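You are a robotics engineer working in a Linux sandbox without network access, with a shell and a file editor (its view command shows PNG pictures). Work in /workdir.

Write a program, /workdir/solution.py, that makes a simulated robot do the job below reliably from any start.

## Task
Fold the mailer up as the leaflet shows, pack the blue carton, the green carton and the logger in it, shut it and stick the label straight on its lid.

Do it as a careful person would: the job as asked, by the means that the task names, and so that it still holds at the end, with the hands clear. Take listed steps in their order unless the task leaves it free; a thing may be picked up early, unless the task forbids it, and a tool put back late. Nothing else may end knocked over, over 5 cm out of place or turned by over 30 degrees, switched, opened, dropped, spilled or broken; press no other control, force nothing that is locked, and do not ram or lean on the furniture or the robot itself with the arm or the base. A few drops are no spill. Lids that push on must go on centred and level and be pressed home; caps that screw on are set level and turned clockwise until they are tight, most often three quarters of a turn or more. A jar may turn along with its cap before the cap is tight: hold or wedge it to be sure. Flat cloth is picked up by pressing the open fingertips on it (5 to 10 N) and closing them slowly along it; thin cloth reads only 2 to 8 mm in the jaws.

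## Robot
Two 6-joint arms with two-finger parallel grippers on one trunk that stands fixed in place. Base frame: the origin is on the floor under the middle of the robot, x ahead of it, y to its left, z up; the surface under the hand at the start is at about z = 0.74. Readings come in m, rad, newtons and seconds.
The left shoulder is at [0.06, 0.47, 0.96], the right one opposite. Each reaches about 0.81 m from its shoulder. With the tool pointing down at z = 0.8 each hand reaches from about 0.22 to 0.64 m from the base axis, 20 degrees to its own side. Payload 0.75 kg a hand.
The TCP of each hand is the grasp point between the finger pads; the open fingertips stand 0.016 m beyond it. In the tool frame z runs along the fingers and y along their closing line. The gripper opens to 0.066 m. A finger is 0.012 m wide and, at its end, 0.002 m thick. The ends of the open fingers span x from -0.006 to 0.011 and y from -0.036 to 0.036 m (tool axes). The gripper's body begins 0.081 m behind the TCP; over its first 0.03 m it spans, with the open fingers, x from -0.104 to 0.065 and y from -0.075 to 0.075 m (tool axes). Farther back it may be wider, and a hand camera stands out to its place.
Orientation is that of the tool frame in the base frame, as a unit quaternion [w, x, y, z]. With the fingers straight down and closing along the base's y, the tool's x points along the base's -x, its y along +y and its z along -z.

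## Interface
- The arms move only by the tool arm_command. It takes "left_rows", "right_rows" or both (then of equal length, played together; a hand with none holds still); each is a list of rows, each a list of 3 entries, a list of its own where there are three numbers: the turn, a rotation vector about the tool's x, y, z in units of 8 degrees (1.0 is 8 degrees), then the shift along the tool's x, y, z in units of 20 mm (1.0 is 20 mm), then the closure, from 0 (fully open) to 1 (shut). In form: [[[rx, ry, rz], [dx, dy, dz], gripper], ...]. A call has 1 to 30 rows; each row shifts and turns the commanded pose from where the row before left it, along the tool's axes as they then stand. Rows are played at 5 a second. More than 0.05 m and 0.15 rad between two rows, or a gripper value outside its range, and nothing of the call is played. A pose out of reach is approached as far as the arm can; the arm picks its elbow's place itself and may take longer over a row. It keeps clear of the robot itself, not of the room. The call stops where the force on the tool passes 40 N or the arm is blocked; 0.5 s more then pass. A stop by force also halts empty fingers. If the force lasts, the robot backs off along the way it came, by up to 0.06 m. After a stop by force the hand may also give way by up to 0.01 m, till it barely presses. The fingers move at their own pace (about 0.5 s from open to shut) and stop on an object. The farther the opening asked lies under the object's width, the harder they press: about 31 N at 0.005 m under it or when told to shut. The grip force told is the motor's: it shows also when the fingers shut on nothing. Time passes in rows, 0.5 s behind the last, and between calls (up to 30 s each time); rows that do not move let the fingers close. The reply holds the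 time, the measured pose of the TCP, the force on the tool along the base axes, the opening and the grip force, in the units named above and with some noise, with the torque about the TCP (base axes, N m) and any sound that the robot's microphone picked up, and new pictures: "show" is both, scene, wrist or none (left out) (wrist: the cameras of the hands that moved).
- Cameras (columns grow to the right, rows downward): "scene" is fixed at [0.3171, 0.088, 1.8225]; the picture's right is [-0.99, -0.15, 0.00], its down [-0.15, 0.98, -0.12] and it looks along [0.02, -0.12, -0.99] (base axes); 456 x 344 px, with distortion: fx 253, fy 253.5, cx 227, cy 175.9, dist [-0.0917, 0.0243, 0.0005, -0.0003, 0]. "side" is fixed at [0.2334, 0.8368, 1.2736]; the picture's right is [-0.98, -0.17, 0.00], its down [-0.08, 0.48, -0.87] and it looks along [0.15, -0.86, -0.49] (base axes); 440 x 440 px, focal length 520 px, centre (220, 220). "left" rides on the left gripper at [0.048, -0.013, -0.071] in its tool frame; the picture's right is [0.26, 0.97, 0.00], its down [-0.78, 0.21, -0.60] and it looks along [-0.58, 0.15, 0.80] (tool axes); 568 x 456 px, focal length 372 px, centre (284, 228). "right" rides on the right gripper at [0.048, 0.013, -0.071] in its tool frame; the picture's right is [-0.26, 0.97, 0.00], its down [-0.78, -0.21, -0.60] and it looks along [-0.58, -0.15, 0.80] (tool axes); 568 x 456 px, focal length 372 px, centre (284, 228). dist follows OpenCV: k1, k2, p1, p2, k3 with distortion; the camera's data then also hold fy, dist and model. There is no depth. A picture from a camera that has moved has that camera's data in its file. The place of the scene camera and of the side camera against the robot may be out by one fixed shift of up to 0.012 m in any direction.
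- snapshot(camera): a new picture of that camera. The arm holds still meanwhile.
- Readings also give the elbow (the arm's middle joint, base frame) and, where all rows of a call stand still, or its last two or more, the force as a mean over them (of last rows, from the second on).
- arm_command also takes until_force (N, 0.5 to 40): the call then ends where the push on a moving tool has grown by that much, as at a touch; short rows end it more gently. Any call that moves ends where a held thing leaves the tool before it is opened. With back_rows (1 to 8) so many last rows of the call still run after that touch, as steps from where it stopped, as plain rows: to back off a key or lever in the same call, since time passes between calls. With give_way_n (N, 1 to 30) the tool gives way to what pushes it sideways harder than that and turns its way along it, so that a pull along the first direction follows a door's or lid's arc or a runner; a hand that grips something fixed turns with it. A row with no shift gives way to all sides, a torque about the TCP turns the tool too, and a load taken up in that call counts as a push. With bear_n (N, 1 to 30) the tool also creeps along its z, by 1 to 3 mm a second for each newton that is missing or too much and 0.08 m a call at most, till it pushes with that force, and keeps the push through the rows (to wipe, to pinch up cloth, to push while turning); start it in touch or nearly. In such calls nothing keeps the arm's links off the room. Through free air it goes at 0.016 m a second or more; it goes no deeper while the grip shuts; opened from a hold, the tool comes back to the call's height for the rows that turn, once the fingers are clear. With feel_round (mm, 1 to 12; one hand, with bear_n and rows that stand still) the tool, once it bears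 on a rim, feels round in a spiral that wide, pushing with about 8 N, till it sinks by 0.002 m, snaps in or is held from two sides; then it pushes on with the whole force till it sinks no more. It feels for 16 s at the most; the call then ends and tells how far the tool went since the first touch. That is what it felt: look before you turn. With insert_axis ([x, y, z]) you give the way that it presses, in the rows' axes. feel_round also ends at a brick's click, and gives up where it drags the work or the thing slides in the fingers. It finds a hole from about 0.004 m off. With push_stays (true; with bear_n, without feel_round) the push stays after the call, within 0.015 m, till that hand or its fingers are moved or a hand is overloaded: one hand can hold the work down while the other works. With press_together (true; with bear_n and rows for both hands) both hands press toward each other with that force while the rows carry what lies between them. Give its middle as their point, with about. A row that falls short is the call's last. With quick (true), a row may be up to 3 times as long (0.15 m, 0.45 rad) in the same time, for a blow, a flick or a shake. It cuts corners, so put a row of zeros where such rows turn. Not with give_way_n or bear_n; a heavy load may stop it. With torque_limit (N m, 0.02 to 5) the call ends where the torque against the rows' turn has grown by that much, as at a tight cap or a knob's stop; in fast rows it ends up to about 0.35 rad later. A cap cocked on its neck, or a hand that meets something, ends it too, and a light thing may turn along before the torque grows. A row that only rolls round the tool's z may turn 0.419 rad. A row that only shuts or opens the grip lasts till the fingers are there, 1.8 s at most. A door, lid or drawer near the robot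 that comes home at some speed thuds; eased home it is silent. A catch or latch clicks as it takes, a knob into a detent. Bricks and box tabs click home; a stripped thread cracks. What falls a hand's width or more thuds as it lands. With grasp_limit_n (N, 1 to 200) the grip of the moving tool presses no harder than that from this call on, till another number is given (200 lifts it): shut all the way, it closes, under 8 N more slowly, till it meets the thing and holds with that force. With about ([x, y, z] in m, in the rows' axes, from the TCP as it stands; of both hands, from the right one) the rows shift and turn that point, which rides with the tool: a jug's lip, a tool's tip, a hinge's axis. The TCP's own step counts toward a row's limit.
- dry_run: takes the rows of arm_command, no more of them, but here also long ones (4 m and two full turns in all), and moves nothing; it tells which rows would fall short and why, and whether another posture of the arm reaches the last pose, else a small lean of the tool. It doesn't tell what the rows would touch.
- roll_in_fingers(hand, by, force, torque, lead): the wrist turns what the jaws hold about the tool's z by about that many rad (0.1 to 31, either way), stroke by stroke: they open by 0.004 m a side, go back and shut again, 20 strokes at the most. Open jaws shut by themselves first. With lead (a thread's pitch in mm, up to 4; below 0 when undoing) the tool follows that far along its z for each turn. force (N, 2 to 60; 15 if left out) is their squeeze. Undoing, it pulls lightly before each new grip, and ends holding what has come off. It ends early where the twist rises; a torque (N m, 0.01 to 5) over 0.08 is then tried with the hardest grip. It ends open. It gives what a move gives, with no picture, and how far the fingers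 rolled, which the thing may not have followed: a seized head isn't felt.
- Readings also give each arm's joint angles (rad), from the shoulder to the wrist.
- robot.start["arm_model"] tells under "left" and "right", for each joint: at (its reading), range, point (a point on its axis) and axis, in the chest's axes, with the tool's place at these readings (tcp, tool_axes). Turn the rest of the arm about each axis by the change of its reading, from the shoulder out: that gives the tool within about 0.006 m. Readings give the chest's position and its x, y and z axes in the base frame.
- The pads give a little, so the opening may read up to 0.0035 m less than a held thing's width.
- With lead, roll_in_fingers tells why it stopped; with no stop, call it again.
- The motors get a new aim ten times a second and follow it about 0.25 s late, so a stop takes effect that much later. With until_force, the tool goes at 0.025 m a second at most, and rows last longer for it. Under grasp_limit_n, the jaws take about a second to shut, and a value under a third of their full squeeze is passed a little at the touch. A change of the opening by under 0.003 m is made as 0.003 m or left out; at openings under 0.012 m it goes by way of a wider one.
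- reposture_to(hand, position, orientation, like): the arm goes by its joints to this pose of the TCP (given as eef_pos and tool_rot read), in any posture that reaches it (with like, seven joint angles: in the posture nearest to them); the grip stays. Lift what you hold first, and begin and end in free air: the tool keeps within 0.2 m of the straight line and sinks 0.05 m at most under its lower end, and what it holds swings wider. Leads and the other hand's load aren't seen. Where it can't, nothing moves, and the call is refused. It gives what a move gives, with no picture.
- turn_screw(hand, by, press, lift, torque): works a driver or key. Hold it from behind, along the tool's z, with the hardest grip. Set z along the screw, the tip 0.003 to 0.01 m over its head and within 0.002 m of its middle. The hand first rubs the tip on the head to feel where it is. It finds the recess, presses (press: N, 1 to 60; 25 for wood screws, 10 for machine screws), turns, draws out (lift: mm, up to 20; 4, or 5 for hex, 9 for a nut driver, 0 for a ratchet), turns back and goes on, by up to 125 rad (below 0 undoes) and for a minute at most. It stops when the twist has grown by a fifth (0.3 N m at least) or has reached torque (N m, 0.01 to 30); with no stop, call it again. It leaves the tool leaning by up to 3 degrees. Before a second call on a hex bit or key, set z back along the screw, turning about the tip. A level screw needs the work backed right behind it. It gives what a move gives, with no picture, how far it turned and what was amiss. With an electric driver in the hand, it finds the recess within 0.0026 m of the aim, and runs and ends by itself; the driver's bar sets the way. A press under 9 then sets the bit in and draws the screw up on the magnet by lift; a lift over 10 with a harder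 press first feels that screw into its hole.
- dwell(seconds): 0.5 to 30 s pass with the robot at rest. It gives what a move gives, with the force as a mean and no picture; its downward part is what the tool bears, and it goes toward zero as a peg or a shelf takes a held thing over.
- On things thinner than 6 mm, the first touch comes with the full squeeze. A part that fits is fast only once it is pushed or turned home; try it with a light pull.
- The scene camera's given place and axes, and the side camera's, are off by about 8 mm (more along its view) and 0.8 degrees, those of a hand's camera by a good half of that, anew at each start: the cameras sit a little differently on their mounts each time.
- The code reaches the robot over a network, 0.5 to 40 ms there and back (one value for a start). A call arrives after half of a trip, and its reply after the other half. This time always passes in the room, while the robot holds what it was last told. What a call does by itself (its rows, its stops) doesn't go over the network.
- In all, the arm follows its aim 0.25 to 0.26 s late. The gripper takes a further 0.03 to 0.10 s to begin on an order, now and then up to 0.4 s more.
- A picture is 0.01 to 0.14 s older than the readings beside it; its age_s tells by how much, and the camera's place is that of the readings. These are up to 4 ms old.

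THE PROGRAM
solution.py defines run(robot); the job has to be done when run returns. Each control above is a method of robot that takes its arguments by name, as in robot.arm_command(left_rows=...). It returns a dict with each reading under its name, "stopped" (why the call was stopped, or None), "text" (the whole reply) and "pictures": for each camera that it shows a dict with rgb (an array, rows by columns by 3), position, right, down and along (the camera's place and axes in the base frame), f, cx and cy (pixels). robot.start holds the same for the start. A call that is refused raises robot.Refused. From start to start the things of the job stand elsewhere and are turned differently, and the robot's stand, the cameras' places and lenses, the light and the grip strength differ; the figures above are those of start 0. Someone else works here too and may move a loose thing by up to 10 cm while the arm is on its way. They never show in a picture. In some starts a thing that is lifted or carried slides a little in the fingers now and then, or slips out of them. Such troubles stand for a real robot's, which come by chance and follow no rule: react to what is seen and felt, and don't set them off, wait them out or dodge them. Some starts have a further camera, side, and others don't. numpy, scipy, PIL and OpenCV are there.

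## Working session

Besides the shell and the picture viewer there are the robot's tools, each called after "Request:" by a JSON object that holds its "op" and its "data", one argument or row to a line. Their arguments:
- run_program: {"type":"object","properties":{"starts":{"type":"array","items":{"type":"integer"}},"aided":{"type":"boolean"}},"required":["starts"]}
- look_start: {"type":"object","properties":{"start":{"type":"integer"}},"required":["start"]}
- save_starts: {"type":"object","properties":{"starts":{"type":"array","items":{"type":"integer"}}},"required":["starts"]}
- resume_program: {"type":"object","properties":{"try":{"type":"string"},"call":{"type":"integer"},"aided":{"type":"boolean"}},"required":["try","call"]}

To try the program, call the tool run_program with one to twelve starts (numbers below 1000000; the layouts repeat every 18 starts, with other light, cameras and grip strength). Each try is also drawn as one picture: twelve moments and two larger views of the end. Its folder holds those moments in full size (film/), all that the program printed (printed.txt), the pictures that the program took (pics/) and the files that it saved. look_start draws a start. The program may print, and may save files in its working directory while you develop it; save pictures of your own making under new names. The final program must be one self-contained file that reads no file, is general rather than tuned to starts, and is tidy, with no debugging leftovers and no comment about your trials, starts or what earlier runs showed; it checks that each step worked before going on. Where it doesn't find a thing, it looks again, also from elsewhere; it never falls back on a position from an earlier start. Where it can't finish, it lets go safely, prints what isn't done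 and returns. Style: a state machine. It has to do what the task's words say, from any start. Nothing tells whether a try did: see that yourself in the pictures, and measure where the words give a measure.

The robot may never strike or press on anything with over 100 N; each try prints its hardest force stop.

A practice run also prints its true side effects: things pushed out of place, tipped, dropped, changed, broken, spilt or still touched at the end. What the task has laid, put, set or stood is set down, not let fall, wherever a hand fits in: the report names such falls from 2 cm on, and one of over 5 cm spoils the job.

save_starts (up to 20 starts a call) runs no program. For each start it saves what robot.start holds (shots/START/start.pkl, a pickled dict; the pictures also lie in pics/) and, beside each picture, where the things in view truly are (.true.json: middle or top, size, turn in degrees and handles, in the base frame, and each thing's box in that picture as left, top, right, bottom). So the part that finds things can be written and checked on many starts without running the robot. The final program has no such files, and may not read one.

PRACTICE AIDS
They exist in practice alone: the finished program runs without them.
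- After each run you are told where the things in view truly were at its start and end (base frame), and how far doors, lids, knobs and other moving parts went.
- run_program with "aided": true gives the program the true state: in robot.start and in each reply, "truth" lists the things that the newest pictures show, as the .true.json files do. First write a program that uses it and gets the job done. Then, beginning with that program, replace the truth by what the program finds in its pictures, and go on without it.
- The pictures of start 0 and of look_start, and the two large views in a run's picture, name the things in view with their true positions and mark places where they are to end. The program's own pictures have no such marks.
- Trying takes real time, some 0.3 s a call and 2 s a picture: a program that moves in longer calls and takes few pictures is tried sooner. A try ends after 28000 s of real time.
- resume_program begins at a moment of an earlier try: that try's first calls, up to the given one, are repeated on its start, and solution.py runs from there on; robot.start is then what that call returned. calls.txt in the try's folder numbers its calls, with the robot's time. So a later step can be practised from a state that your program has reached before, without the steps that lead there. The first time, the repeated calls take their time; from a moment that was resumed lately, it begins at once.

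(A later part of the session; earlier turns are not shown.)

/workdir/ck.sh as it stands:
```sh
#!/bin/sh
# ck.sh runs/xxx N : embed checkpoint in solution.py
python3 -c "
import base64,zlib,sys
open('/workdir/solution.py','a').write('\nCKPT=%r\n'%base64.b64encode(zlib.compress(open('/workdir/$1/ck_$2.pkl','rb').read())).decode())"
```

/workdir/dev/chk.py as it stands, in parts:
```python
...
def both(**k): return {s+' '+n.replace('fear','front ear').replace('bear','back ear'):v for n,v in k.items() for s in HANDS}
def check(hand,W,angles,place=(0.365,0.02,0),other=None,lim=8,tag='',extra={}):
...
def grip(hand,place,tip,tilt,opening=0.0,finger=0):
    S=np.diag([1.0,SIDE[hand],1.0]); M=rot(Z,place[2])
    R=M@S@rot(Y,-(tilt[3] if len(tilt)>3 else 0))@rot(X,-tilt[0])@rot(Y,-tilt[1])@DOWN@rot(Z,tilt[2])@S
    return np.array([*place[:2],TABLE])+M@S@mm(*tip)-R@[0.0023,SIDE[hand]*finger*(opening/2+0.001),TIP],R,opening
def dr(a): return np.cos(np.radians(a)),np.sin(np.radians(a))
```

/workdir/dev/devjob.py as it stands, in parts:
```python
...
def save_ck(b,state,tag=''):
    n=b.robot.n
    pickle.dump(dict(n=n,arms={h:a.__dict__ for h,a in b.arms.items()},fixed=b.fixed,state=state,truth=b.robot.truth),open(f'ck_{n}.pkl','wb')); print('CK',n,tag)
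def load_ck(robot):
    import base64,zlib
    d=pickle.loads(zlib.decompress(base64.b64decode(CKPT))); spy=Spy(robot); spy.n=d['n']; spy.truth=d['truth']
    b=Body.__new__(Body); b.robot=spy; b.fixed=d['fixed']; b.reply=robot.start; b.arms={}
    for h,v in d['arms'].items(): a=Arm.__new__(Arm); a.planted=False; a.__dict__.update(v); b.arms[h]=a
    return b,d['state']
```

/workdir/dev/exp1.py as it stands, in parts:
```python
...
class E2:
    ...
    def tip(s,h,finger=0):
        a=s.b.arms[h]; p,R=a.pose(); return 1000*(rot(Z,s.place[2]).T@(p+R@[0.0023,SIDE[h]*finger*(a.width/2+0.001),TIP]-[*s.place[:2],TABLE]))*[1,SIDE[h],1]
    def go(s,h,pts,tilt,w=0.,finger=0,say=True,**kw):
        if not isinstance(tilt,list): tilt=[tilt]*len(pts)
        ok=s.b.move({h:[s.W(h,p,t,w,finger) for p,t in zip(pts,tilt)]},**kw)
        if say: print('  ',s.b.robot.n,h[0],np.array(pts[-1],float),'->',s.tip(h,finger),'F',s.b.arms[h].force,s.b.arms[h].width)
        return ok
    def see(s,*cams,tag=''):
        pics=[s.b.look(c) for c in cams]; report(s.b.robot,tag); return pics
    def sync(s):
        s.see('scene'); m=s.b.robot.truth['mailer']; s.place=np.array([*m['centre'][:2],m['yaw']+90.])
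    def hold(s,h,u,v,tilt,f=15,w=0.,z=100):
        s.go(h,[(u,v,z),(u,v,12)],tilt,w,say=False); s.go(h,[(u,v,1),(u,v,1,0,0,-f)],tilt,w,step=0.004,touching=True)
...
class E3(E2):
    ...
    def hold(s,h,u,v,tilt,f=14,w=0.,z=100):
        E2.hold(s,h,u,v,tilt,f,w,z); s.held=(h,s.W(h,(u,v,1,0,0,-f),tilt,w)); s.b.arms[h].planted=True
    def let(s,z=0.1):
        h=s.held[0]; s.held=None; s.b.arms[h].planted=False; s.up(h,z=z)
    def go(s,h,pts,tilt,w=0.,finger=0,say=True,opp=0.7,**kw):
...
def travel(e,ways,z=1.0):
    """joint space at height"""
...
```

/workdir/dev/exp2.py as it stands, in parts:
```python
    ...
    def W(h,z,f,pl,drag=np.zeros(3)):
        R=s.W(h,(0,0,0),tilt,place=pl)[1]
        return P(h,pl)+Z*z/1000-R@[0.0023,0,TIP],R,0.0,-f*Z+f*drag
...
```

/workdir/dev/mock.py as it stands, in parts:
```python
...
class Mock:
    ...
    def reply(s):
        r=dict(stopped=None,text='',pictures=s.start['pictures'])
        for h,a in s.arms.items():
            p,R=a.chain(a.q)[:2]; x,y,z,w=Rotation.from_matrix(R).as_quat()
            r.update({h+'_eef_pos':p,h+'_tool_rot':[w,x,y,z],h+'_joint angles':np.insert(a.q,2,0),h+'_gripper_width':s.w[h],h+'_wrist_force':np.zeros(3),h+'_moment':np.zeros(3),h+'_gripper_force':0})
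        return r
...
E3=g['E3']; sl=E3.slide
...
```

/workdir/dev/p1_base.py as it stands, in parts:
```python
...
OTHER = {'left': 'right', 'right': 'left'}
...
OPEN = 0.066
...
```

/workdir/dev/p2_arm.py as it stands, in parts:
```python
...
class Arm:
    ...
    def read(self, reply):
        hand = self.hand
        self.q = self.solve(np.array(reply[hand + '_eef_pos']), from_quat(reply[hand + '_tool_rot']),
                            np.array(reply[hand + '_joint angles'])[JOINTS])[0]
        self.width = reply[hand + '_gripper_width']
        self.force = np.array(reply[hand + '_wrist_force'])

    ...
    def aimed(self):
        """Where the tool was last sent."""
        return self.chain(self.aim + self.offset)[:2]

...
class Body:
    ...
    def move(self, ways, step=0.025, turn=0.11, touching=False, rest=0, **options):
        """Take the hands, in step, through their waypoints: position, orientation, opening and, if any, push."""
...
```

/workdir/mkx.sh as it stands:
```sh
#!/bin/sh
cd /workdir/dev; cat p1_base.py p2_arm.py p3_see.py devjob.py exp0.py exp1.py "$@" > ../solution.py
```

Request:
{"op": "resume_program", "data": {
  "try": "044_start17",
  "call": 187,
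  "aided": true
}}

```text
start 17: the program ran to its end; ended at 343 s after 35 calls; force stops 0; side effects: none; picture: runs/045_start17/film.png
truly, at the start (base frame, m): mailer middle [0.34, 0.048, 0.741], turned -90.0 degrees; blue carton middle [0.439, 0.474, 0.763], turned -26.0 degrees; mailer inside top [0.344, 0.048, 0.743], turned -90.0 degrees; green carton middle [0.406, 0.407, 0.758], turned -26.0 degrees; logger middle [0.374, 0.342, 0.757], turned -26.0 degrees; label middle [0.359, -0.316, 0.815], turned -83.0 degrees; mailer front wall middle [0.258, 0.048, 0.741], turned to -0.0 degrees (shut 90.0, open 0.0); mailer right front ear middle [0.26, -0.068, 0.741], turned to -0.0 degrees (shut 90.0, open 0.0); mailer right outer wall middle [0.34, -0.075, 0.741], turned to -0.0 degrees (shut 90.0, open 0.0); mailer right wall top middle [0.34, -0.106, 0.741], turned to 0.0 degrees (shut 90.0, open 0.0); mailer back wall middle [0.421, 0.049, 0.741], turned to -0.0 degrees (shut 90.0, open 0.0); mailer right inner wall middle [0.34, -0.136, 0.741], turned to 0.0 degrees (shut 90.0, open 0.0); mailer right back ear middle [0.42, -0.067, 0.741], turned to 0.0 degrees (shut 90.0, open 0.0); mailer left front ear middle [0.259, 0.164, 0.741], turned to -0.0 degrees (shut 90.0, open 0.0); mailer left outer wall middle [0.339, 0.172, 0.741], turned to -0.0 degrees (shut 90.0, open 0.0); mailer left wall top middle [0.339, 0.203, 0.741], turned to 0.0 degrees (shut 90.0, open 0.0)
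truly, at the end (base frame, m): mailer middle [0.364, 0.022, 0.742], turned -90.0 degrees; blue carton middle [0.439, 0.474, 0.763], turned -26.0 degrees; mailer inside top [0.368, 0.022, 0.743], turned -90.0 degrees; green carton middle [0.406, 0.407, 0.758], turned -26.0 degrees; logger middle [0.374, 0.342, 0.757], turned -26.0 degrees; label middle [0.359, -0.316, 0.815], turned -83.0 degrees; mailer left front ear middle [0.327, 0.118, 0.772], turned to 81.1 degrees (shut 90.0, open 0.0); mailer right front ear middle [0.326, -0.076, 0.772], turned to 77.5 degrees (shut 90.0, open 0.0); mailer left lid wing middle [0.451, 0.126, 0.845], turned to 0.3 degrees (shut 90.0, open 0.0); mailer left back ear middle [0.405, 0.118, 0.773], turned to 79.1 degrees (shut 90.0, open 0.0); mailer right back ear middle [0.404, -0.075, 0.773], turned to 78.9 degrees (shut 90.0, open 0.0); mailer left outer wall middle [0.365, 0.145, 0.742], turned to -0.0 degrees (shut 90.0, open 0.0); mailer right wall top middle [0.364, -0.133, 0.742], turned to 0.1 degrees (shut 90.0, open 0.0); mailer right outer wall middle [0.364, -0.102, 0.741], turned to 0.0 degrees (shut 90.0, open 0.0); mailer right lid wing middle [0.451, -0.083, 0.845], turned to 0.3 degrees (shut 90.0, open 0.0); mailer left wall top middle [0.365, 0.176, 0.742], turned to 1.0 degrees (shut 90.0, open 0.0)
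truly, parts that move: mailer front wall turns from 90 (shut) to 0 (open) degrees: -0 at the start, -0 to 85.2 on the way, 76.3 at the end; mailer right front ear turns from 90 (shut) to 0 (open) degrees: -0 at the start, -0 to 135.3 on the way, 77.5 at the end; mailer right outer wall turns from 90 (shut) to 0 (open) degrees: -0 at the start, -0 to 0.1 on the way, 0 at the end; mailer right wall top turns from 90 (shut) to 0 (open) degrees: 0 at the start, -0.5 to 0.1 on the way, 0.1 at the end; mailer back wall turns from 90 (shut) to 0 (open) degrees: -0 at the start, -0 to 75.6 on the way, 73.8 at the end; mailer right inner wall turns from 90 (shut) to 0 (open) degrees: 0 at the start, 0 to 0.4 on the way, 0.4 at the end; mailer right back ear turns from 90 (shut) to 0 (open) degrees: 0 at the start, -0.8 to 135.2 on the way, 78.9 at the end; mailer left front ear turns from 90 (shut) to 0 (open) degrees: -0 at the start, -0 to 141 on the way, 81.1 at the end
[188]  Lbear=79 Lfear=81 Rbear=-1 | [0.363, 0.023, 0.741] 0.0 tilt 0
   191 l [ -7. 112.   1.   0.   0. -16.] -> [ -7.7 112.2   2.7] F [ 1.1 -1.1 25.3] w66.0
[192]  front=73 Lbear=79 Lfear=81 Ltop=1 Rbear=-1 | [0.364, 0.022, 0.742] 0.0 tilt 0
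   193 r [ 76.2 149.7  20.9] -> [ 74.9 148.5  20.4] F [-5.7 -4.4  4. ] w66.0 | H [ -8.8 113.2   2.7] [ 0.2 -1.4 24.9]
30 [ 42.7 128.7  28.6] [ 46.9 132.   28.6] [ 8.6  5.5 -7.4] 0.066 0.1 [ 0.8  0.4 -1.6]
[195]  Lbear=79 Lfear=81 Ltop=1 Rbear=20 | [0.364, 0.022, 0.742] 0.0 tilt 0
45 [ 34.9 123.2  30.4] [ 37.3 126.5  29.5] [ 0.9 -1.  -5.5] 0.0621 0.7 [ 0.4  0.4 -1.1]
[197]  Lbear=79 Lfear=81 Ltop=1 Rbear=36 | [0.364, 0.022, 0.742] 0.0 tilt 0
60 [ 28.8 115.9  31.9] [ 30.3 118.6  31. ] [-5.5 -7.4  2.6] 0.0513 0.0 [ 0.   0.4 -0.7]
[199]  Lbear=79 Lfear=81 Ltop=1 Rbear=54 | [0.364, 0.022, 0.742] 0.0 tilt 0
75 [ 24.5 107.5  32.8] [ 26.2 109.1  32.4] [-4.7 -7.8  2.9] 0.0405 0.1 [-0.1  0.4 -0.6]
[201]  Lbear=79 Lfear=81 Ltop=1 Rbear=72 | [0.364, 0.022, 0.741] 0.0 tilt 0
90 [22.4 98.4 33.3] [ 23.7 100.2  32.9] [-4.5 -8.8  2.8] 0.0304 0.0 [-0.2  0.5 -0.5]
[203]  Lbear=79 Lfear=81 Ltop=1 Rbear=87 | [0.364, 0.022, 0.741] 0.0 tilt 0
136 [31.5 71.4 31.2] [33.2 73.7 30.4] [-4.8 -9.8  1.6] 0.0304 0.0 [-0.3  0.5 -0.4]
[205]  back=76 Lbear=79 Lfear=81 Ltop=1 Rbear=135 | [0.364, 0.022, 0.741] 0.0 tilt 0
[208]  back=74 Lbear=79 Lfear=81 Ltop=1 Rbear=135 | [0.364, 0.022, 0.741] 0.0 tilt 0
[210]  Lbear=79 Lfear=81 Ltop=1 Rbear=79 | [0.364, 0.022, 0.741] 0.0 tilt 0
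   211 r [-91.3 127.2  75. ] -> [-91.5 126.6  74.6] F [-4.4 -7.8  1.3] w0.0 | H [ -8.8 113.3   2.7] [ 1.1 -0.8 25.4]
   212 r [-91.3 127.2  17.4] -> [-90.2 127.1  18.2] F [0.7 1.9 3.5] w0.0 | H [ -8.8 113.3   2.7] [ 1.5 -0.1 25.6]
[216]  front=82 Lbear=79 Lfear=81 Ltop=1 Rbear=79 Rfear=133 | [0.364, 0.022, 0.741] 0.0 tilt 0
   218 r [-30.6 138.5 101.4] -> [-30.7 138.6 101.2] F [ 4.7  7.7 -3.2] w0.0 | H [ -8.9 113.3   2.7] [ 1.5 -0.8 25.7]
[221]  front=76 Lbear=79 Lfear=81 Ltop=1 Rbear=79 Rfear=78 | [0.364, 0.022, 0.742] 0.0 tilt 0
[222]  Lbear=79 Lfear=81 Ltop=1 Rbear=79 Rfear=78 | [0.364, 0.022, 0.742] 0.0 tilt 0
CK 222
```

```bash
cd /workdir
cat > dev/t22.py <<'EOF'
exec(open('/workdir/dev/chk.py').read())
U=-8
def lift(a):
    R=np.interp(a,(0,20,60,90),(114.8,113,98,95)); c,s=dr(a)
    return (U,95.8+R*c+1.4*s,np.interp(a,(0,10),(0,-1))+R*s),(np.interp(a,(0,25),(5,22)),0,180),np.interp(a,(50,90),(OPEN,0.035)),1
def over(b):
    c,s=dr(b); r=np.interp(b,(0,90),(39,46))
    return (U,95.8-r*s+1.4*c,56.4+r*c+1.4*s),(np.interp(b,(0,60,85),(22,20,10)),0,180),np.interp(b,(0,60,85),(0.035,0.03,0)),1
def down(b):
    c,s=dr(b); v=89.2-40*s+1.4*c; return (U,v,56.4+40*c+1.4*s),(0,0,180),(np.interp(b,(90,120,150),(114,110,99))-v)/1000,-1
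for pl in ((0.36,0.02,0),(0.36,0.02,15),(0.36,0.02,-15)):
  A={'front':76,'back':74,'tuck':15,**both(fear=80,bear=80)}; h='left'
  H=grip(OTHER[h],pl,(-10,50,3),(8,0,-90),0.04); check(OTHER[h],H,{**A,'right outer':90,'right top':90,'right inner':90},pl,lim=15,tag='hold')
  for a in (0,25,60,90): check(h,grip(h,pl,*lift(a)),{**A,'left outer':a,**({'left front ear':90,'left back ear':90} if a>60 else {})},pl,H,tag=f'a{a}',lim=15)
  A.update({'left outer':90,'left front ear':90,'left back ear':90})
  for b in (30,60,85): check(h,grip(h,pl,*over(b)),{**A,'left top':b},pl,H,tag=f'o{b}',lim=15)
  for b in (90,120,150,178): check(h,grip(h,pl,*down(b)),{**A,'left top':90,'left inner':b-90},pl,H,tag=f'd{b}',lim=15)
  print()
EOF
python3 dev/t22.py | cut -c1-190 | awk 'NR<14{print;next}{print substr($0,1,48)}'
```

```text
hold r reach 0.500  q [0.1 0.8 2.5] low 87  floor:-0[f+1 z16 @12,-54] front:7[f-1 z-41 @-109,-90] lid:12[body z-71 @141,-84] Rbear:10[f+1 z-43 @106,-113] Rfear:9[f-1 z-39 @-107,-93] Rwing:11
a0 l reach 0.344  q [ 0.1  0.5 -2.7] low 81  Linner:-1[f+1 z13 @-3,211]
a25 l reach 0.322  q [0.7 0.5 3. ]   Linner:-2[f+1 z12 @-12,208]
a60 l reach 0.353  q [ 0.6  0.6 -3. ]   Linner:-2[f+1 z6 @-12,202]
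a90 l reach 0.391  q [ 0.5  0.7 -2.8]   Linner:-2[f+1 z-5 @-16,211]
o30 l reach 0.408  q [ 0.4  0.7 -2.7]   Linner:-1[f+1 z15 @-12,193]
o60 l reach 0.422  q [ 0.4  0.7 -2.6]   Lfear:14[f-1 z30 @-95,135] Louter:11[f-1 z25 @6,151] Ltop:6[f-1 z22 @2,157] Linner:0[f+1 z16 @-12,196]
o85 l reach 0.466  q [ 0.1  0.9 -2.3]   Linner:-0[f-1 z16 @-12,193]
d90 l reach 0.524  q [-0.   1.1 -2.2]   Linner:-0[f-1 z16 @-12,196] HAND:-18[body z-102 @-24,-41]
d120 l reach 0.515  q [-0.   1.1 -2.2]   Linner:-0[f-1 z16 @-12,196] HAND:-12[body z-103 @-31,-39]
d150 l reach 0.493  q [-0.   1.  -2.2]   Lbear:13[f-1 z-1 @80,142] Lfear:7[f-1 z-16 @-100,127] Louter:9[f-1 z-18 @12,151] Ltop:4[f-1 z-19 @7,157] Linner:-1[f-1 z13 @-12,193] HAND:-18[body z-
d178 l reach 0.470  q [-0.   0.9 -2.2]   floor:14[f-1 z30 @-12,72] Lbear:10[f-1 z10 @62,142] Lfear:-6[f-1 z-13 @-87,142] Louter:-8[f-1 z-24 @-5,151] Ltop:-8[f-1 z-23 @-17,151] Linner:-3[f-1 

hold r reach 0.513  q [0.1 0.9 2.1] low 87  floo
a0 l reach 0.297  q [ 0.1  0.4 -2.3] low 81 plat
a25 l reach 0.260 MISS 15 q [1.  0.3 3.1]  plate
a60 l reach 0.309  q [ 0.5  0.4 -2.6]   Linner:-
a90 l reach 0.363  q [ 0.4  0.5 -2.3]   Linner:-
o30 l reach 0.385  q [ 0.3  0.5 -2.3]   Linner:-
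o60 l reach 0.403  q [ 0.3  0.6 -2.2]   Lfear:14
o85 l reach 0.457  q [ 0.1  0.8 -2. ]   Linner:-
d90 l reach 0.525  q [-0.   1.1 -1.9]   Linner:-
d120 l reach 0.515  q [-0.   1.1 -1.9]   Linner:
d150 l reach 0.489  q [-0.   1.  -1.9]   Lbear:1
d178 l reach 0.463  q [-0.   0.9 -1.9]  plate 29

hold r reach 0.493  q [0.1 0.8 2.8] low 87  floo
a0 l reach 0.407  q [ 0.1  0.7 -3. ] low 81  Lin
a25 l reach 0.399  q [0.6 0.8 2.8]   Linner:-2[f
a60 l reach 0.412  q [0.5 0.8 3.1]   Linner:-2[f
a90 l reach 0.433  q [ 0.5  0.8 -3.1]   Linner:-
o30 l reach 0.443  q [ 0.4  0.9 -3. ]   Linner:-
o60 l reach 0.451  q [ 0.4  0.8 -2.9]   Lfear:14
o85 l reach 0.481  q [ 0.2  0.9 -2.6]   Linner:-
d90 l reach 0.525  q [-0.   1.1 -2.4]   Linner:-
d120 l reach 0.518  q [-0.   1.1 -2.4]   Linner:
d150 l reach 0.500  q [-0.   1.  -2.5]   Lbear:1
d178 l reach 0.484  q [-0.   0.9 -2.5]   floor:1
```

```bash
cd /workdir && python3 - <<'EOF'
s=open('dev/t22.py').read()
s=s.replace("(5,22)),0,180)","(5,22)),np.interp(a,(20,70),(0,8)),0)").replace("(22,20,10)),0,180)","(22,20,8)),np.interp(b,(0,85),(8,14)),0)").replace("(0,0,180)","(0,17,0)").replace("((0.36,0.02,0),(0.36,0.02,15),(0.36,0.02,-15))","((0.36,0.02,0),)").replace("'back':74","'back':80")
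open('dev/t22.py','w').write(s)
EOF
python3 dev/t22.py | cut -c1-190 
```

```text
hold r reach 0.500  q [0.1 0.8 2.5] low 87  floor:-0[f+1 z16 @12,-54] front:7[f-1 z-41 @-109,-90] lid:4[body z-78 @147,-84] tuck:15[body z-149 @226,-41] Rbear:10[f+1 z-42 @106,-107] Rfear:9[
a0 l reach 0.389  q [0.1 0.6 0.6] low 87  Louter:3[f-1 z19 @-13,144] Ltop:8[f-1 z18 @-14,151] Linner:-0[f+1 z13 @-3,211]
a25 l reach 0.357  q [0.6 0.6 0.1]   Linner:-1[f+1 z12 @-12,211]
a60 l reach 0.376  q [0.4 0.5 0.5]   Linner:-1[f+1 z-1 @-1,211]
a90 l reach 0.400  q [0.3 0.5 0.6]   Linner:0[f+1 z15 @-3,190]
o30 l reach 0.412  q [0.2 0.5 0.8]   tuck:15[d405 z-69 @261,65] Linner:0[f+1 z16 @-12,190]
o60 l reach 0.421  q [0.1 0.5 0.9]   tuck:-0[d405 z-84 @261,65] Linner:-1[f+1 z15 @-12,193] HAND:24[f-1 z12 @-38,-0]
o85 l reach 0.446  q [-0.2  0.7  1.2]   tuck:3[d405 z-82 @241,43] Linner:-1[f-1 z15 @-12,199] HAND:25[body z-56 @-38,-6]
d90 l reach 0.436  q [-0.4  0.8  1.3]   tuck:8[d405 z-76 @235,52] Linner:-0[f-1 z15 @-12,199] HAND:13[body z-69 @-38,-6]
d120 l reach 0.434  q [-0.4  0.7  1.3]   lid:10[d405 z-74 @214,51] tuck:10[d405 z-74 @214,49] Louter:14[f+1 z29 @-4,120] Linner:0[f-1 z16 @-12,199] HAND:11[body z-71 @-38,-3]
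d150 l reach 0.432  q [-0.4  0.7  1.3] low 87  lid:8[d405 z-76 @200,84] tuck:14[d405 z-89 @214,46] Lbear:10[f+1 z25 @62,142] Lfear:6[f+1 z22 @-57,137] Lwing:8[d405 z-76 @200,105] Louter:3[f+
d178 l reach 0.425  q [-0.4  0.7  1.3] low 81  floor:10[f-1 z26 @-18,81] lid:7[d405 z-77 @194,84] Lbear:9[f-1 z19 @62,142] Lfear:4[f-1 z17 @-57,137] Lwing:7[d405 z-77 @194,84] Louter:3[f+1 z
```

```bash
cd /workdir && cat > dev/e24.py <<'EOF'
U=-6
def lift(a):
    R=np.interp(a,(0,20,60,90),(114.8,113,98,95)); c,s=dr(a); H=np.interp(a,(20,50),(6,0)); V=np.interp(a,(0,6),(0,1.4))
    return (U,95.8+R*c+1.4*s,np.interp(a,(0,10),(-1.5,-2))+R*s,0,-H*c-V*s,-H*s+V*c),(np.interp(a,(0,25),(5,22)),np.interp(a,(20,70),(0,10)),0),np.interp(a,(50,90),(OPEN,0.035)),1
def over(b):
    c,s=dr(b); r=np.interp(b,(0,90),(39,46))
    return (U,95.8-r*s+1.4*c,56.4+r*c+1.4*s,0,-3*c,-3*s),(np.interp(b,(0,60,85),(22,16,6)),np.interp(b,(0,60),(10,16)),0),np.interp(b,(0,60,85),(0.035,0.03,0)),1
def down(b):
    c,s=dr(b); v=89.2-40*s+1.4*c; return (U,v,56.4+40*c+1.4*s,0,-3*c*(b<125),-3*s),(0,17,0),(np.interp(b,(90,120,150),(114,110,99))-v)/1000,-1
def roll(e,h):
    b=e.b; o=OTHER[h]; HT=(8,0,-90); T=(5,0,0)
    def sweep(f,L,**k):
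        P=[f(a) for a in L]; e.go(h,[p[0] for p in P],[p[1] for p in P],[p[2] for p in P],P[0][3],touching=True,step=0.006,opp=0.5,**k); e.see(h)
    e.travel({o:e.W(o,(-10,50,110),HT,0.04),h:e.W(h,(U,217,90),T,OPEN,1)})
    e.hold(o,-10,50,HT,16,0.04); e.sync()
    e.go(h,[(U,216,10)],T,OPEN,1)
    e.go(h,[(U,216,0),(U,216,-1,0,0,-3)],T,OPEN,1,step=0.002,touching=True); z0=e.tip(h,1)[2]
    e.go(h,[(U,216,z0,0,0,-1),(U,211,z0,0,-2,-1),(U,211,z0,0,-6,0)],T,OPEN,1,step=0.002,touching=True,rest=1); e.see(h)
    for L in ([2,4],[8,14],[20,30],[40,50,60],[70,80,90]): sweep(lift,L)
    for L in ([0,15,30],[45,60],[72,85]): sweep(over,L)
    e.see('side'); save_ck(b,e.place)
    for L in ([88],[100,110,120],[135,150],[165,176]): sweep(down,L)
    p,R=b.arms[h].aimed(); b.move({h:[(p,R,0.0)]},rest=4,touching=True); print(b.arms[h].width,b.reply[h+'_gripper_force']); e.see(h)
    b.move({h:[(p,R,0.03)]},rest=2,touching=True); e.see(h)
    b.move({h:[(p+0.08*Z,R,0.03)]}); e.let(); e.see(h,'side'); e.sync()
def run(robot):
    b,place=load_ck(robot); e=E3(b,place); e.sync()
    roll(e,'left'); save_ck(b,e.place)
EOF
./mkx.sh exp2.py e24.py && ./ck.sh runs/045_start17 222 && python3 dev/mock.py
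```

```text
mock ok 44 calls 156 rows
```

Request:
{"op": "resume_program", "data": {
  "try": "045_start17",
  "call": 222,
  "aided": true
}}

```text
start 17: the program ran to its end; ended at 387 s after 44 calls; force stops 0; side effects: none; picture: runs/046_start17/film.png
truly, at the start (base frame, m): mailer middle [0.34, 0.048, 0.741], turned -90.0 degrees; blue carton middle [0.439, 0.474, 0.763], turned -26.0 degrees; mailer inside top [0.344, 0.048, 0.743], turned -90.0 degrees; green carton middle [0.406, 0.407, 0.758], turned -26.0 degrees; logger middle [0.374, 0.342, 0.757], turned -26.0 degrees; label middle [0.359, -0.316, 0.815], turned -83.0 degrees; mailer front wall middle [0.258, 0.048, 0.741], turned to -0.0 degrees (shut 90.0, open 0.0); mailer right front ear middle [0.26, -0.068, 0.741], turned to -0.0 degrees (shut 90.0, open 0.0); mailer right outer wall middle [0.34, -0.075, 0.741], turned to -0.0 degrees (shut 90.0, open 0.0); mailer right wall top middle [0.34, -0.106, 0.741], turned to 0.0 degrees (shut 90.0, open 0.0); mailer back wall middle [0.421, 0.049, 0.741], turned to -0.0 degrees (shut 90.0, open 0.0); mailer right inner wall middle [0.34, -0.136, 0.741], turned to 0.0 degrees (shut 90.0, open 0.0); mailer right back ear middle [0.42, -0.067, 0.741], turned to 0.0 degrees (shut 90.0, open 0.0); mailer left front ear middle [0.259, 0.164, 0.741], turned to -0.0 degrees (shut 90.0, open 0.0); mailer left outer wall middle [0.339, 0.172, 0.741], turned to -0.0 degrees (shut 90.0, open 0.0); mailer left wall top middle [0.339, 0.203, 0.741], turned to 0.0 degrees (shut 90.0, open 0.0)
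truly, at the end (base frame, m): mailer middle [0.364, 0.022, 0.741], turned -90.0 degrees; blue carton middle [0.439, 0.474, 0.763], turned -26.0 degrees; mailer inside top [0.368, 0.022, 0.743], turned -90.0 degrees; green carton middle [0.406, 0.407, 0.758], turned -26.0 degrees; logger middle [0.374, 0.342, 0.757], turned -26.0 degrees; label middle [0.359, -0.316, 0.815], turned -83.0 degrees; mailer left inner wall middle [0.365, 0.162, 0.788], turned to 21.6 degrees (shut 90.0, open 0.0); mailer left front ear middle [0.325, 0.118, 0.774], turned to 81.1 degrees (shut 90.0, open 0.0); mailer left back ear middle [0.404, 0.119, 0.773], turned to 79.1 degrees (shut 90.0, open 0.0); mailer left lid wing middle [0.45, 0.126, 0.845], turned to 0.3 degrees (shut 90.0, open 0.0); mailer right front ear middle [0.324, -0.075, 0.774], turned to 77.5 degrees (shut 90.0, open 0.0); mailer right back ear middle [0.404, -0.075, 0.773], turned to 78.9 degrees (shut 90.0, open 0.0); mailer right lid wing middle [0.45, -0.083, 0.845], turned to 0.3 degrees (shut 90.0, open 0.0); mailer lid middle [0.45, 0.022, 0.844], turned to 0.2 degrees (shut 90.0, open 0.0); mailer left outer wall middle [0.365, 0.145, 0.748], turned to 14.6 degrees (shut 90.0, open 0.0); mailer left wall top middle [0.365, 0.171, 0.759], turned to 74.3 degrees (shut 90.0, open 0.0)
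truly, parts that move: mailer front wall turns from 90 (shut) to 0 (open) degrees: -0 at the start, -0 to 85.2 on the way, 71.8 at the end; mailer right front ear turns from 90 (shut) to 0 (open) degrees: -0 at the start, -0 to 135.3 on the way, 77.5 at the end; mailer right outer wall turns from 90 (shut) to 0 (open) degrees: -0 at the start, -0 to 0.3 on the way, 0.3 at the end; mailer right wall top turns from 90 (shut) to 0 (open) degrees: 0 at the start, 0 to 0.1 on the way, 0.1 at the end; mailer back wall turns from 90 (shut) to 0 (open) degrees: -0 at the start, -0 to 75.6 on the way, 73.1 at the end; mailer right inner wall turns from 90 (shut) to 0 (open) degrees: 0 at the start, 0 to 0.4 on the way, 0.4 at the end; mailer right back ear turns from 90 (shut) to 0 (open) degrees: 0 at the start, -0.8 to 135.2 on the way, 78.9 at the end; mailer left front ear turns from 90 (shut) to 0 (open) degrees: -0 at the start, -0 to 111.1 on the way, 81.1 at the end
1] w34.7 | H [-11.6  50.2   2.2] [ 1.7  2.6 24.7]
[242]  back=72 front=75 Lbear=87 Lfear=88 Linner=6 Louter=84 Ltop=11 Rbear=79 | [0.365, 0.021, 0.741] 0.0 tilt 0
   243 l [-6.  76.3 92.9  0.  -2.6 -1.5] -> [-7.  73.5 94. ] F [-4.8  7.5  3.5] w31.8 | H [-11.6  50.2   2.3] [-0.2 -2.3 22.7]
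[244]  back=72 front=75 Lbear=96 Lfear=98 Linner=11 Louter=92 Ltop=18 Rbear=79 | [0.365, 0.021, 0.741] 0.0 tilt 0
   245 l [-6.  58.7 79.4  0.  -1.5 -2.6] -> [-7.2 57.9 79.9] F [-3.2  5.8  3.8] w31.6 | H [-11.6  50.2   2.2] [ 1.9  3.1 25. ]
[246]  back=72 front=75 Lbear=99 Lfear=98 Linner=13 Louter=92 Ltop=45 Rbear=79 | [0.365, 0.021, 0.741] 0.0 tilt 0
   247 l [-6.  50.5 61.8  0.  -0.3 -3. ] -> [-7.9 48.3 62.2] F [-5.   6.   2.6] w0.0 | H [-11.6  50.2   2.2] [ 4.6  7.3 24.7]
[248]  back=72 front=75 Lbear=87 Lfear=87 Linner=24 Louter=84 Ltop=69 Rbear=79 | [0.365, 0.021, 0.741] 0.0 tilt 0
[249]  back=72 front=75 Lbear=87 Lfear=87 Linner=24 Louter=84 Ltop=69 Rbear=79 Rfear=78 | [0.365, 0.021, 0.741] 0.0 tilt 0
CK 249 
   250 l [-6.  49.3 59.2  0.  -0.1 -3. ] -> [-7.  49.9 58.7] F [ 5.4 -7.9 -2.2] w65.3 | H [-11.6  50.2   2.2] [ 3.   6.2 25.3]
[251]  back=73 front=75 Lbear=79 Lfear=81 Linner=25 Louter=31 Ltop=83 Rbear=79 Rfear=78 | [0.365, 0.021, 0.741] 0.0 tilt 0
   252 l [-6.  53.9 37.6  0.   1.5 -2.6] -> [-6.3 58.9 34.8] F [-0.3 -1.1  5.8] w56.9 | H [-11.6  50.4   2.2] [ 1.5  3.3 24.5]
[253]  back=74 front=75 Lbear=88 Lfear=88 Linner=22 Louter=12 Ltop=117 Rbear=79 Rfear=78 | [0.365, 0.021, 0.741] 0.0 tilt 0
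   254 l [-6.  68.  22.5  0.   0.  -1.5] -> [-5.6 71.4 22.3] F [-0.2 -0.6  6.6] w31.0 | H [-11.7  50.5   2.2] [-3.1 -3.9 23.8]
[255]  back=73 front=74 Lbear=111 Lfear=111 Linner=21 Louter=15 Ltop=140 Rbear=79 Rfear=78 | [0.365, 0.021, 0.741] -1.0 tilt 0
   256 l [-6.  85.  16.6  0.   0.  -0.2] -> [-4.8 82.6 20.1] F [ 7.2 -8.4 -4.1] w13.7 | H [-11.7  50.5   2.3] [-3.3 -3.9 23.6]
[257]  back=73 front=73 Lbear=98 Lfear=98 Linner=22 Ltop=143 Rbear=79 Rfear=78 | [0.365, 0.021, 0.741] -1.0 tilt 0
0.0019 33.2
[259]  back=73 front=72 Lbear=85 Lfear=92 Linner=40 Louter=-1 Ltop=114 Rbear=79 Rfear=78 | [0.364, 0.021, 0.742] 0.0 tilt 0
[261]  back=73 front=72 Lbear=79 Lfear=86 Linner=40 Ltop=105 Rbear=79 Rfear=78 | [0.364, 0.021, 0.741] 0.0 tilt 0
[265]  back=73 front=72 Lbear=79 Lfear=81 Linner=22 Louter=15 Ltop=74 Rbear=79 Rfear=78 | [0.364, 0.022, 0.741] 0.0 tilt 0
[266]  Lbear=79 Lfear=81 Linner=22 Louter=15 Ltop=74 Rbear=79 Rfear=78 | [0.364, 0.022, 0.741] 0.0 tilt 0
CK 266
```

```bash
cd /workdir && ls && ls dev && wc -l dev/*.py
```

```text
ck.sh
dev
mk.sh
mkx.sh
pics
runs
shots
solution.py
start0
v
base.py
cal.py
cam.py
chk.py
crop.py
devjob.py
e1.py
e10.py
e11.py
e12.py
e13.py
e14.py
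e15.py
e16.py
e17.py
e18.py
e19.py
e2.py
e20.py
e21.py
e22.py
e23.py
e24.py
e3.py
e4.py
e5.py
e6.py
e7.py
e8.py
e9.py
exp0.py
exp1.py
exp2.py
fit.py
mock.py
model.py
mont.py
mot.py
p1_base.py
p2_arm.py
p3_see.py
t1.py
t10.py
t11.py
t12.py
t13.py
t14.py
t15.py
t16.py
t17.py
t18.py
t19.py
t2.py
t20.py
t21.py
t22.py
t3.py
t4.py
t5.py
t6.py
t7.py
t8.py
t9.py
util.py
    36 dev/base.py
    25 dev/cal.py
    13 dev/cam.py
    54 dev/chk.py
    10 dev/crop.py
    31 dev/devjob.py
    18 dev/e1.py
    11 dev/e10.py
    13 dev/e11.py
    16 dev/e12.py
    23 dev/e13.py
    27 dev/e14.py
    15 dev/e15.py
    16 dev/e16.py
    22 dev/e17.py
    15 dev/e18.py
    19 dev/e19.py
    17 dev/e2.py
    22 dev/e20.py
    22 dev/e21.py
    21 dev/e22.py
    22 dev/e23.py
    28 dev/e24.py
    20 dev/e3.py
    19 dev/e4.py
    34 dev/e5.py
    13 dev/e6.py
    15 dev/e7.py
    26 dev/e8.py
    19 dev/e9.py
    47 dev/exp0.py
   109 dev/exp1.py
    47 dev/exp2.py
    73 dev/fit.py
    42 dev/mock.py
    38 dev/model.py
    15 dev/mont.py
    51 dev/mot.py
   122 dev/p1_base.py
   176 dev/p2_arm.py
   256 dev/p3_see.py
    16 dev/t1.py
    23 dev/t10.py
     6 dev/t11.py
    28 dev/t12.py
     4 dev/t13.py
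    19 dev/t14.py
    15 dev/t15.py
     9 dev/t16.py
    10 dev/t17.py
    12 dev/t18.py
     8 dev/t19.py
    13 dev/t2.py
    24 dev/t20.py
    14 dev/t21.py
    18 dev/t22.py
    11 dev/t3.py
    20 dev/t4.py
    19 dev/t5.py
    29 dev/t6.py
    16 dev/t7.py
    41 dev/t8.py
    26 dev/t9.py
    12 dev/util.py
  2011 total
```

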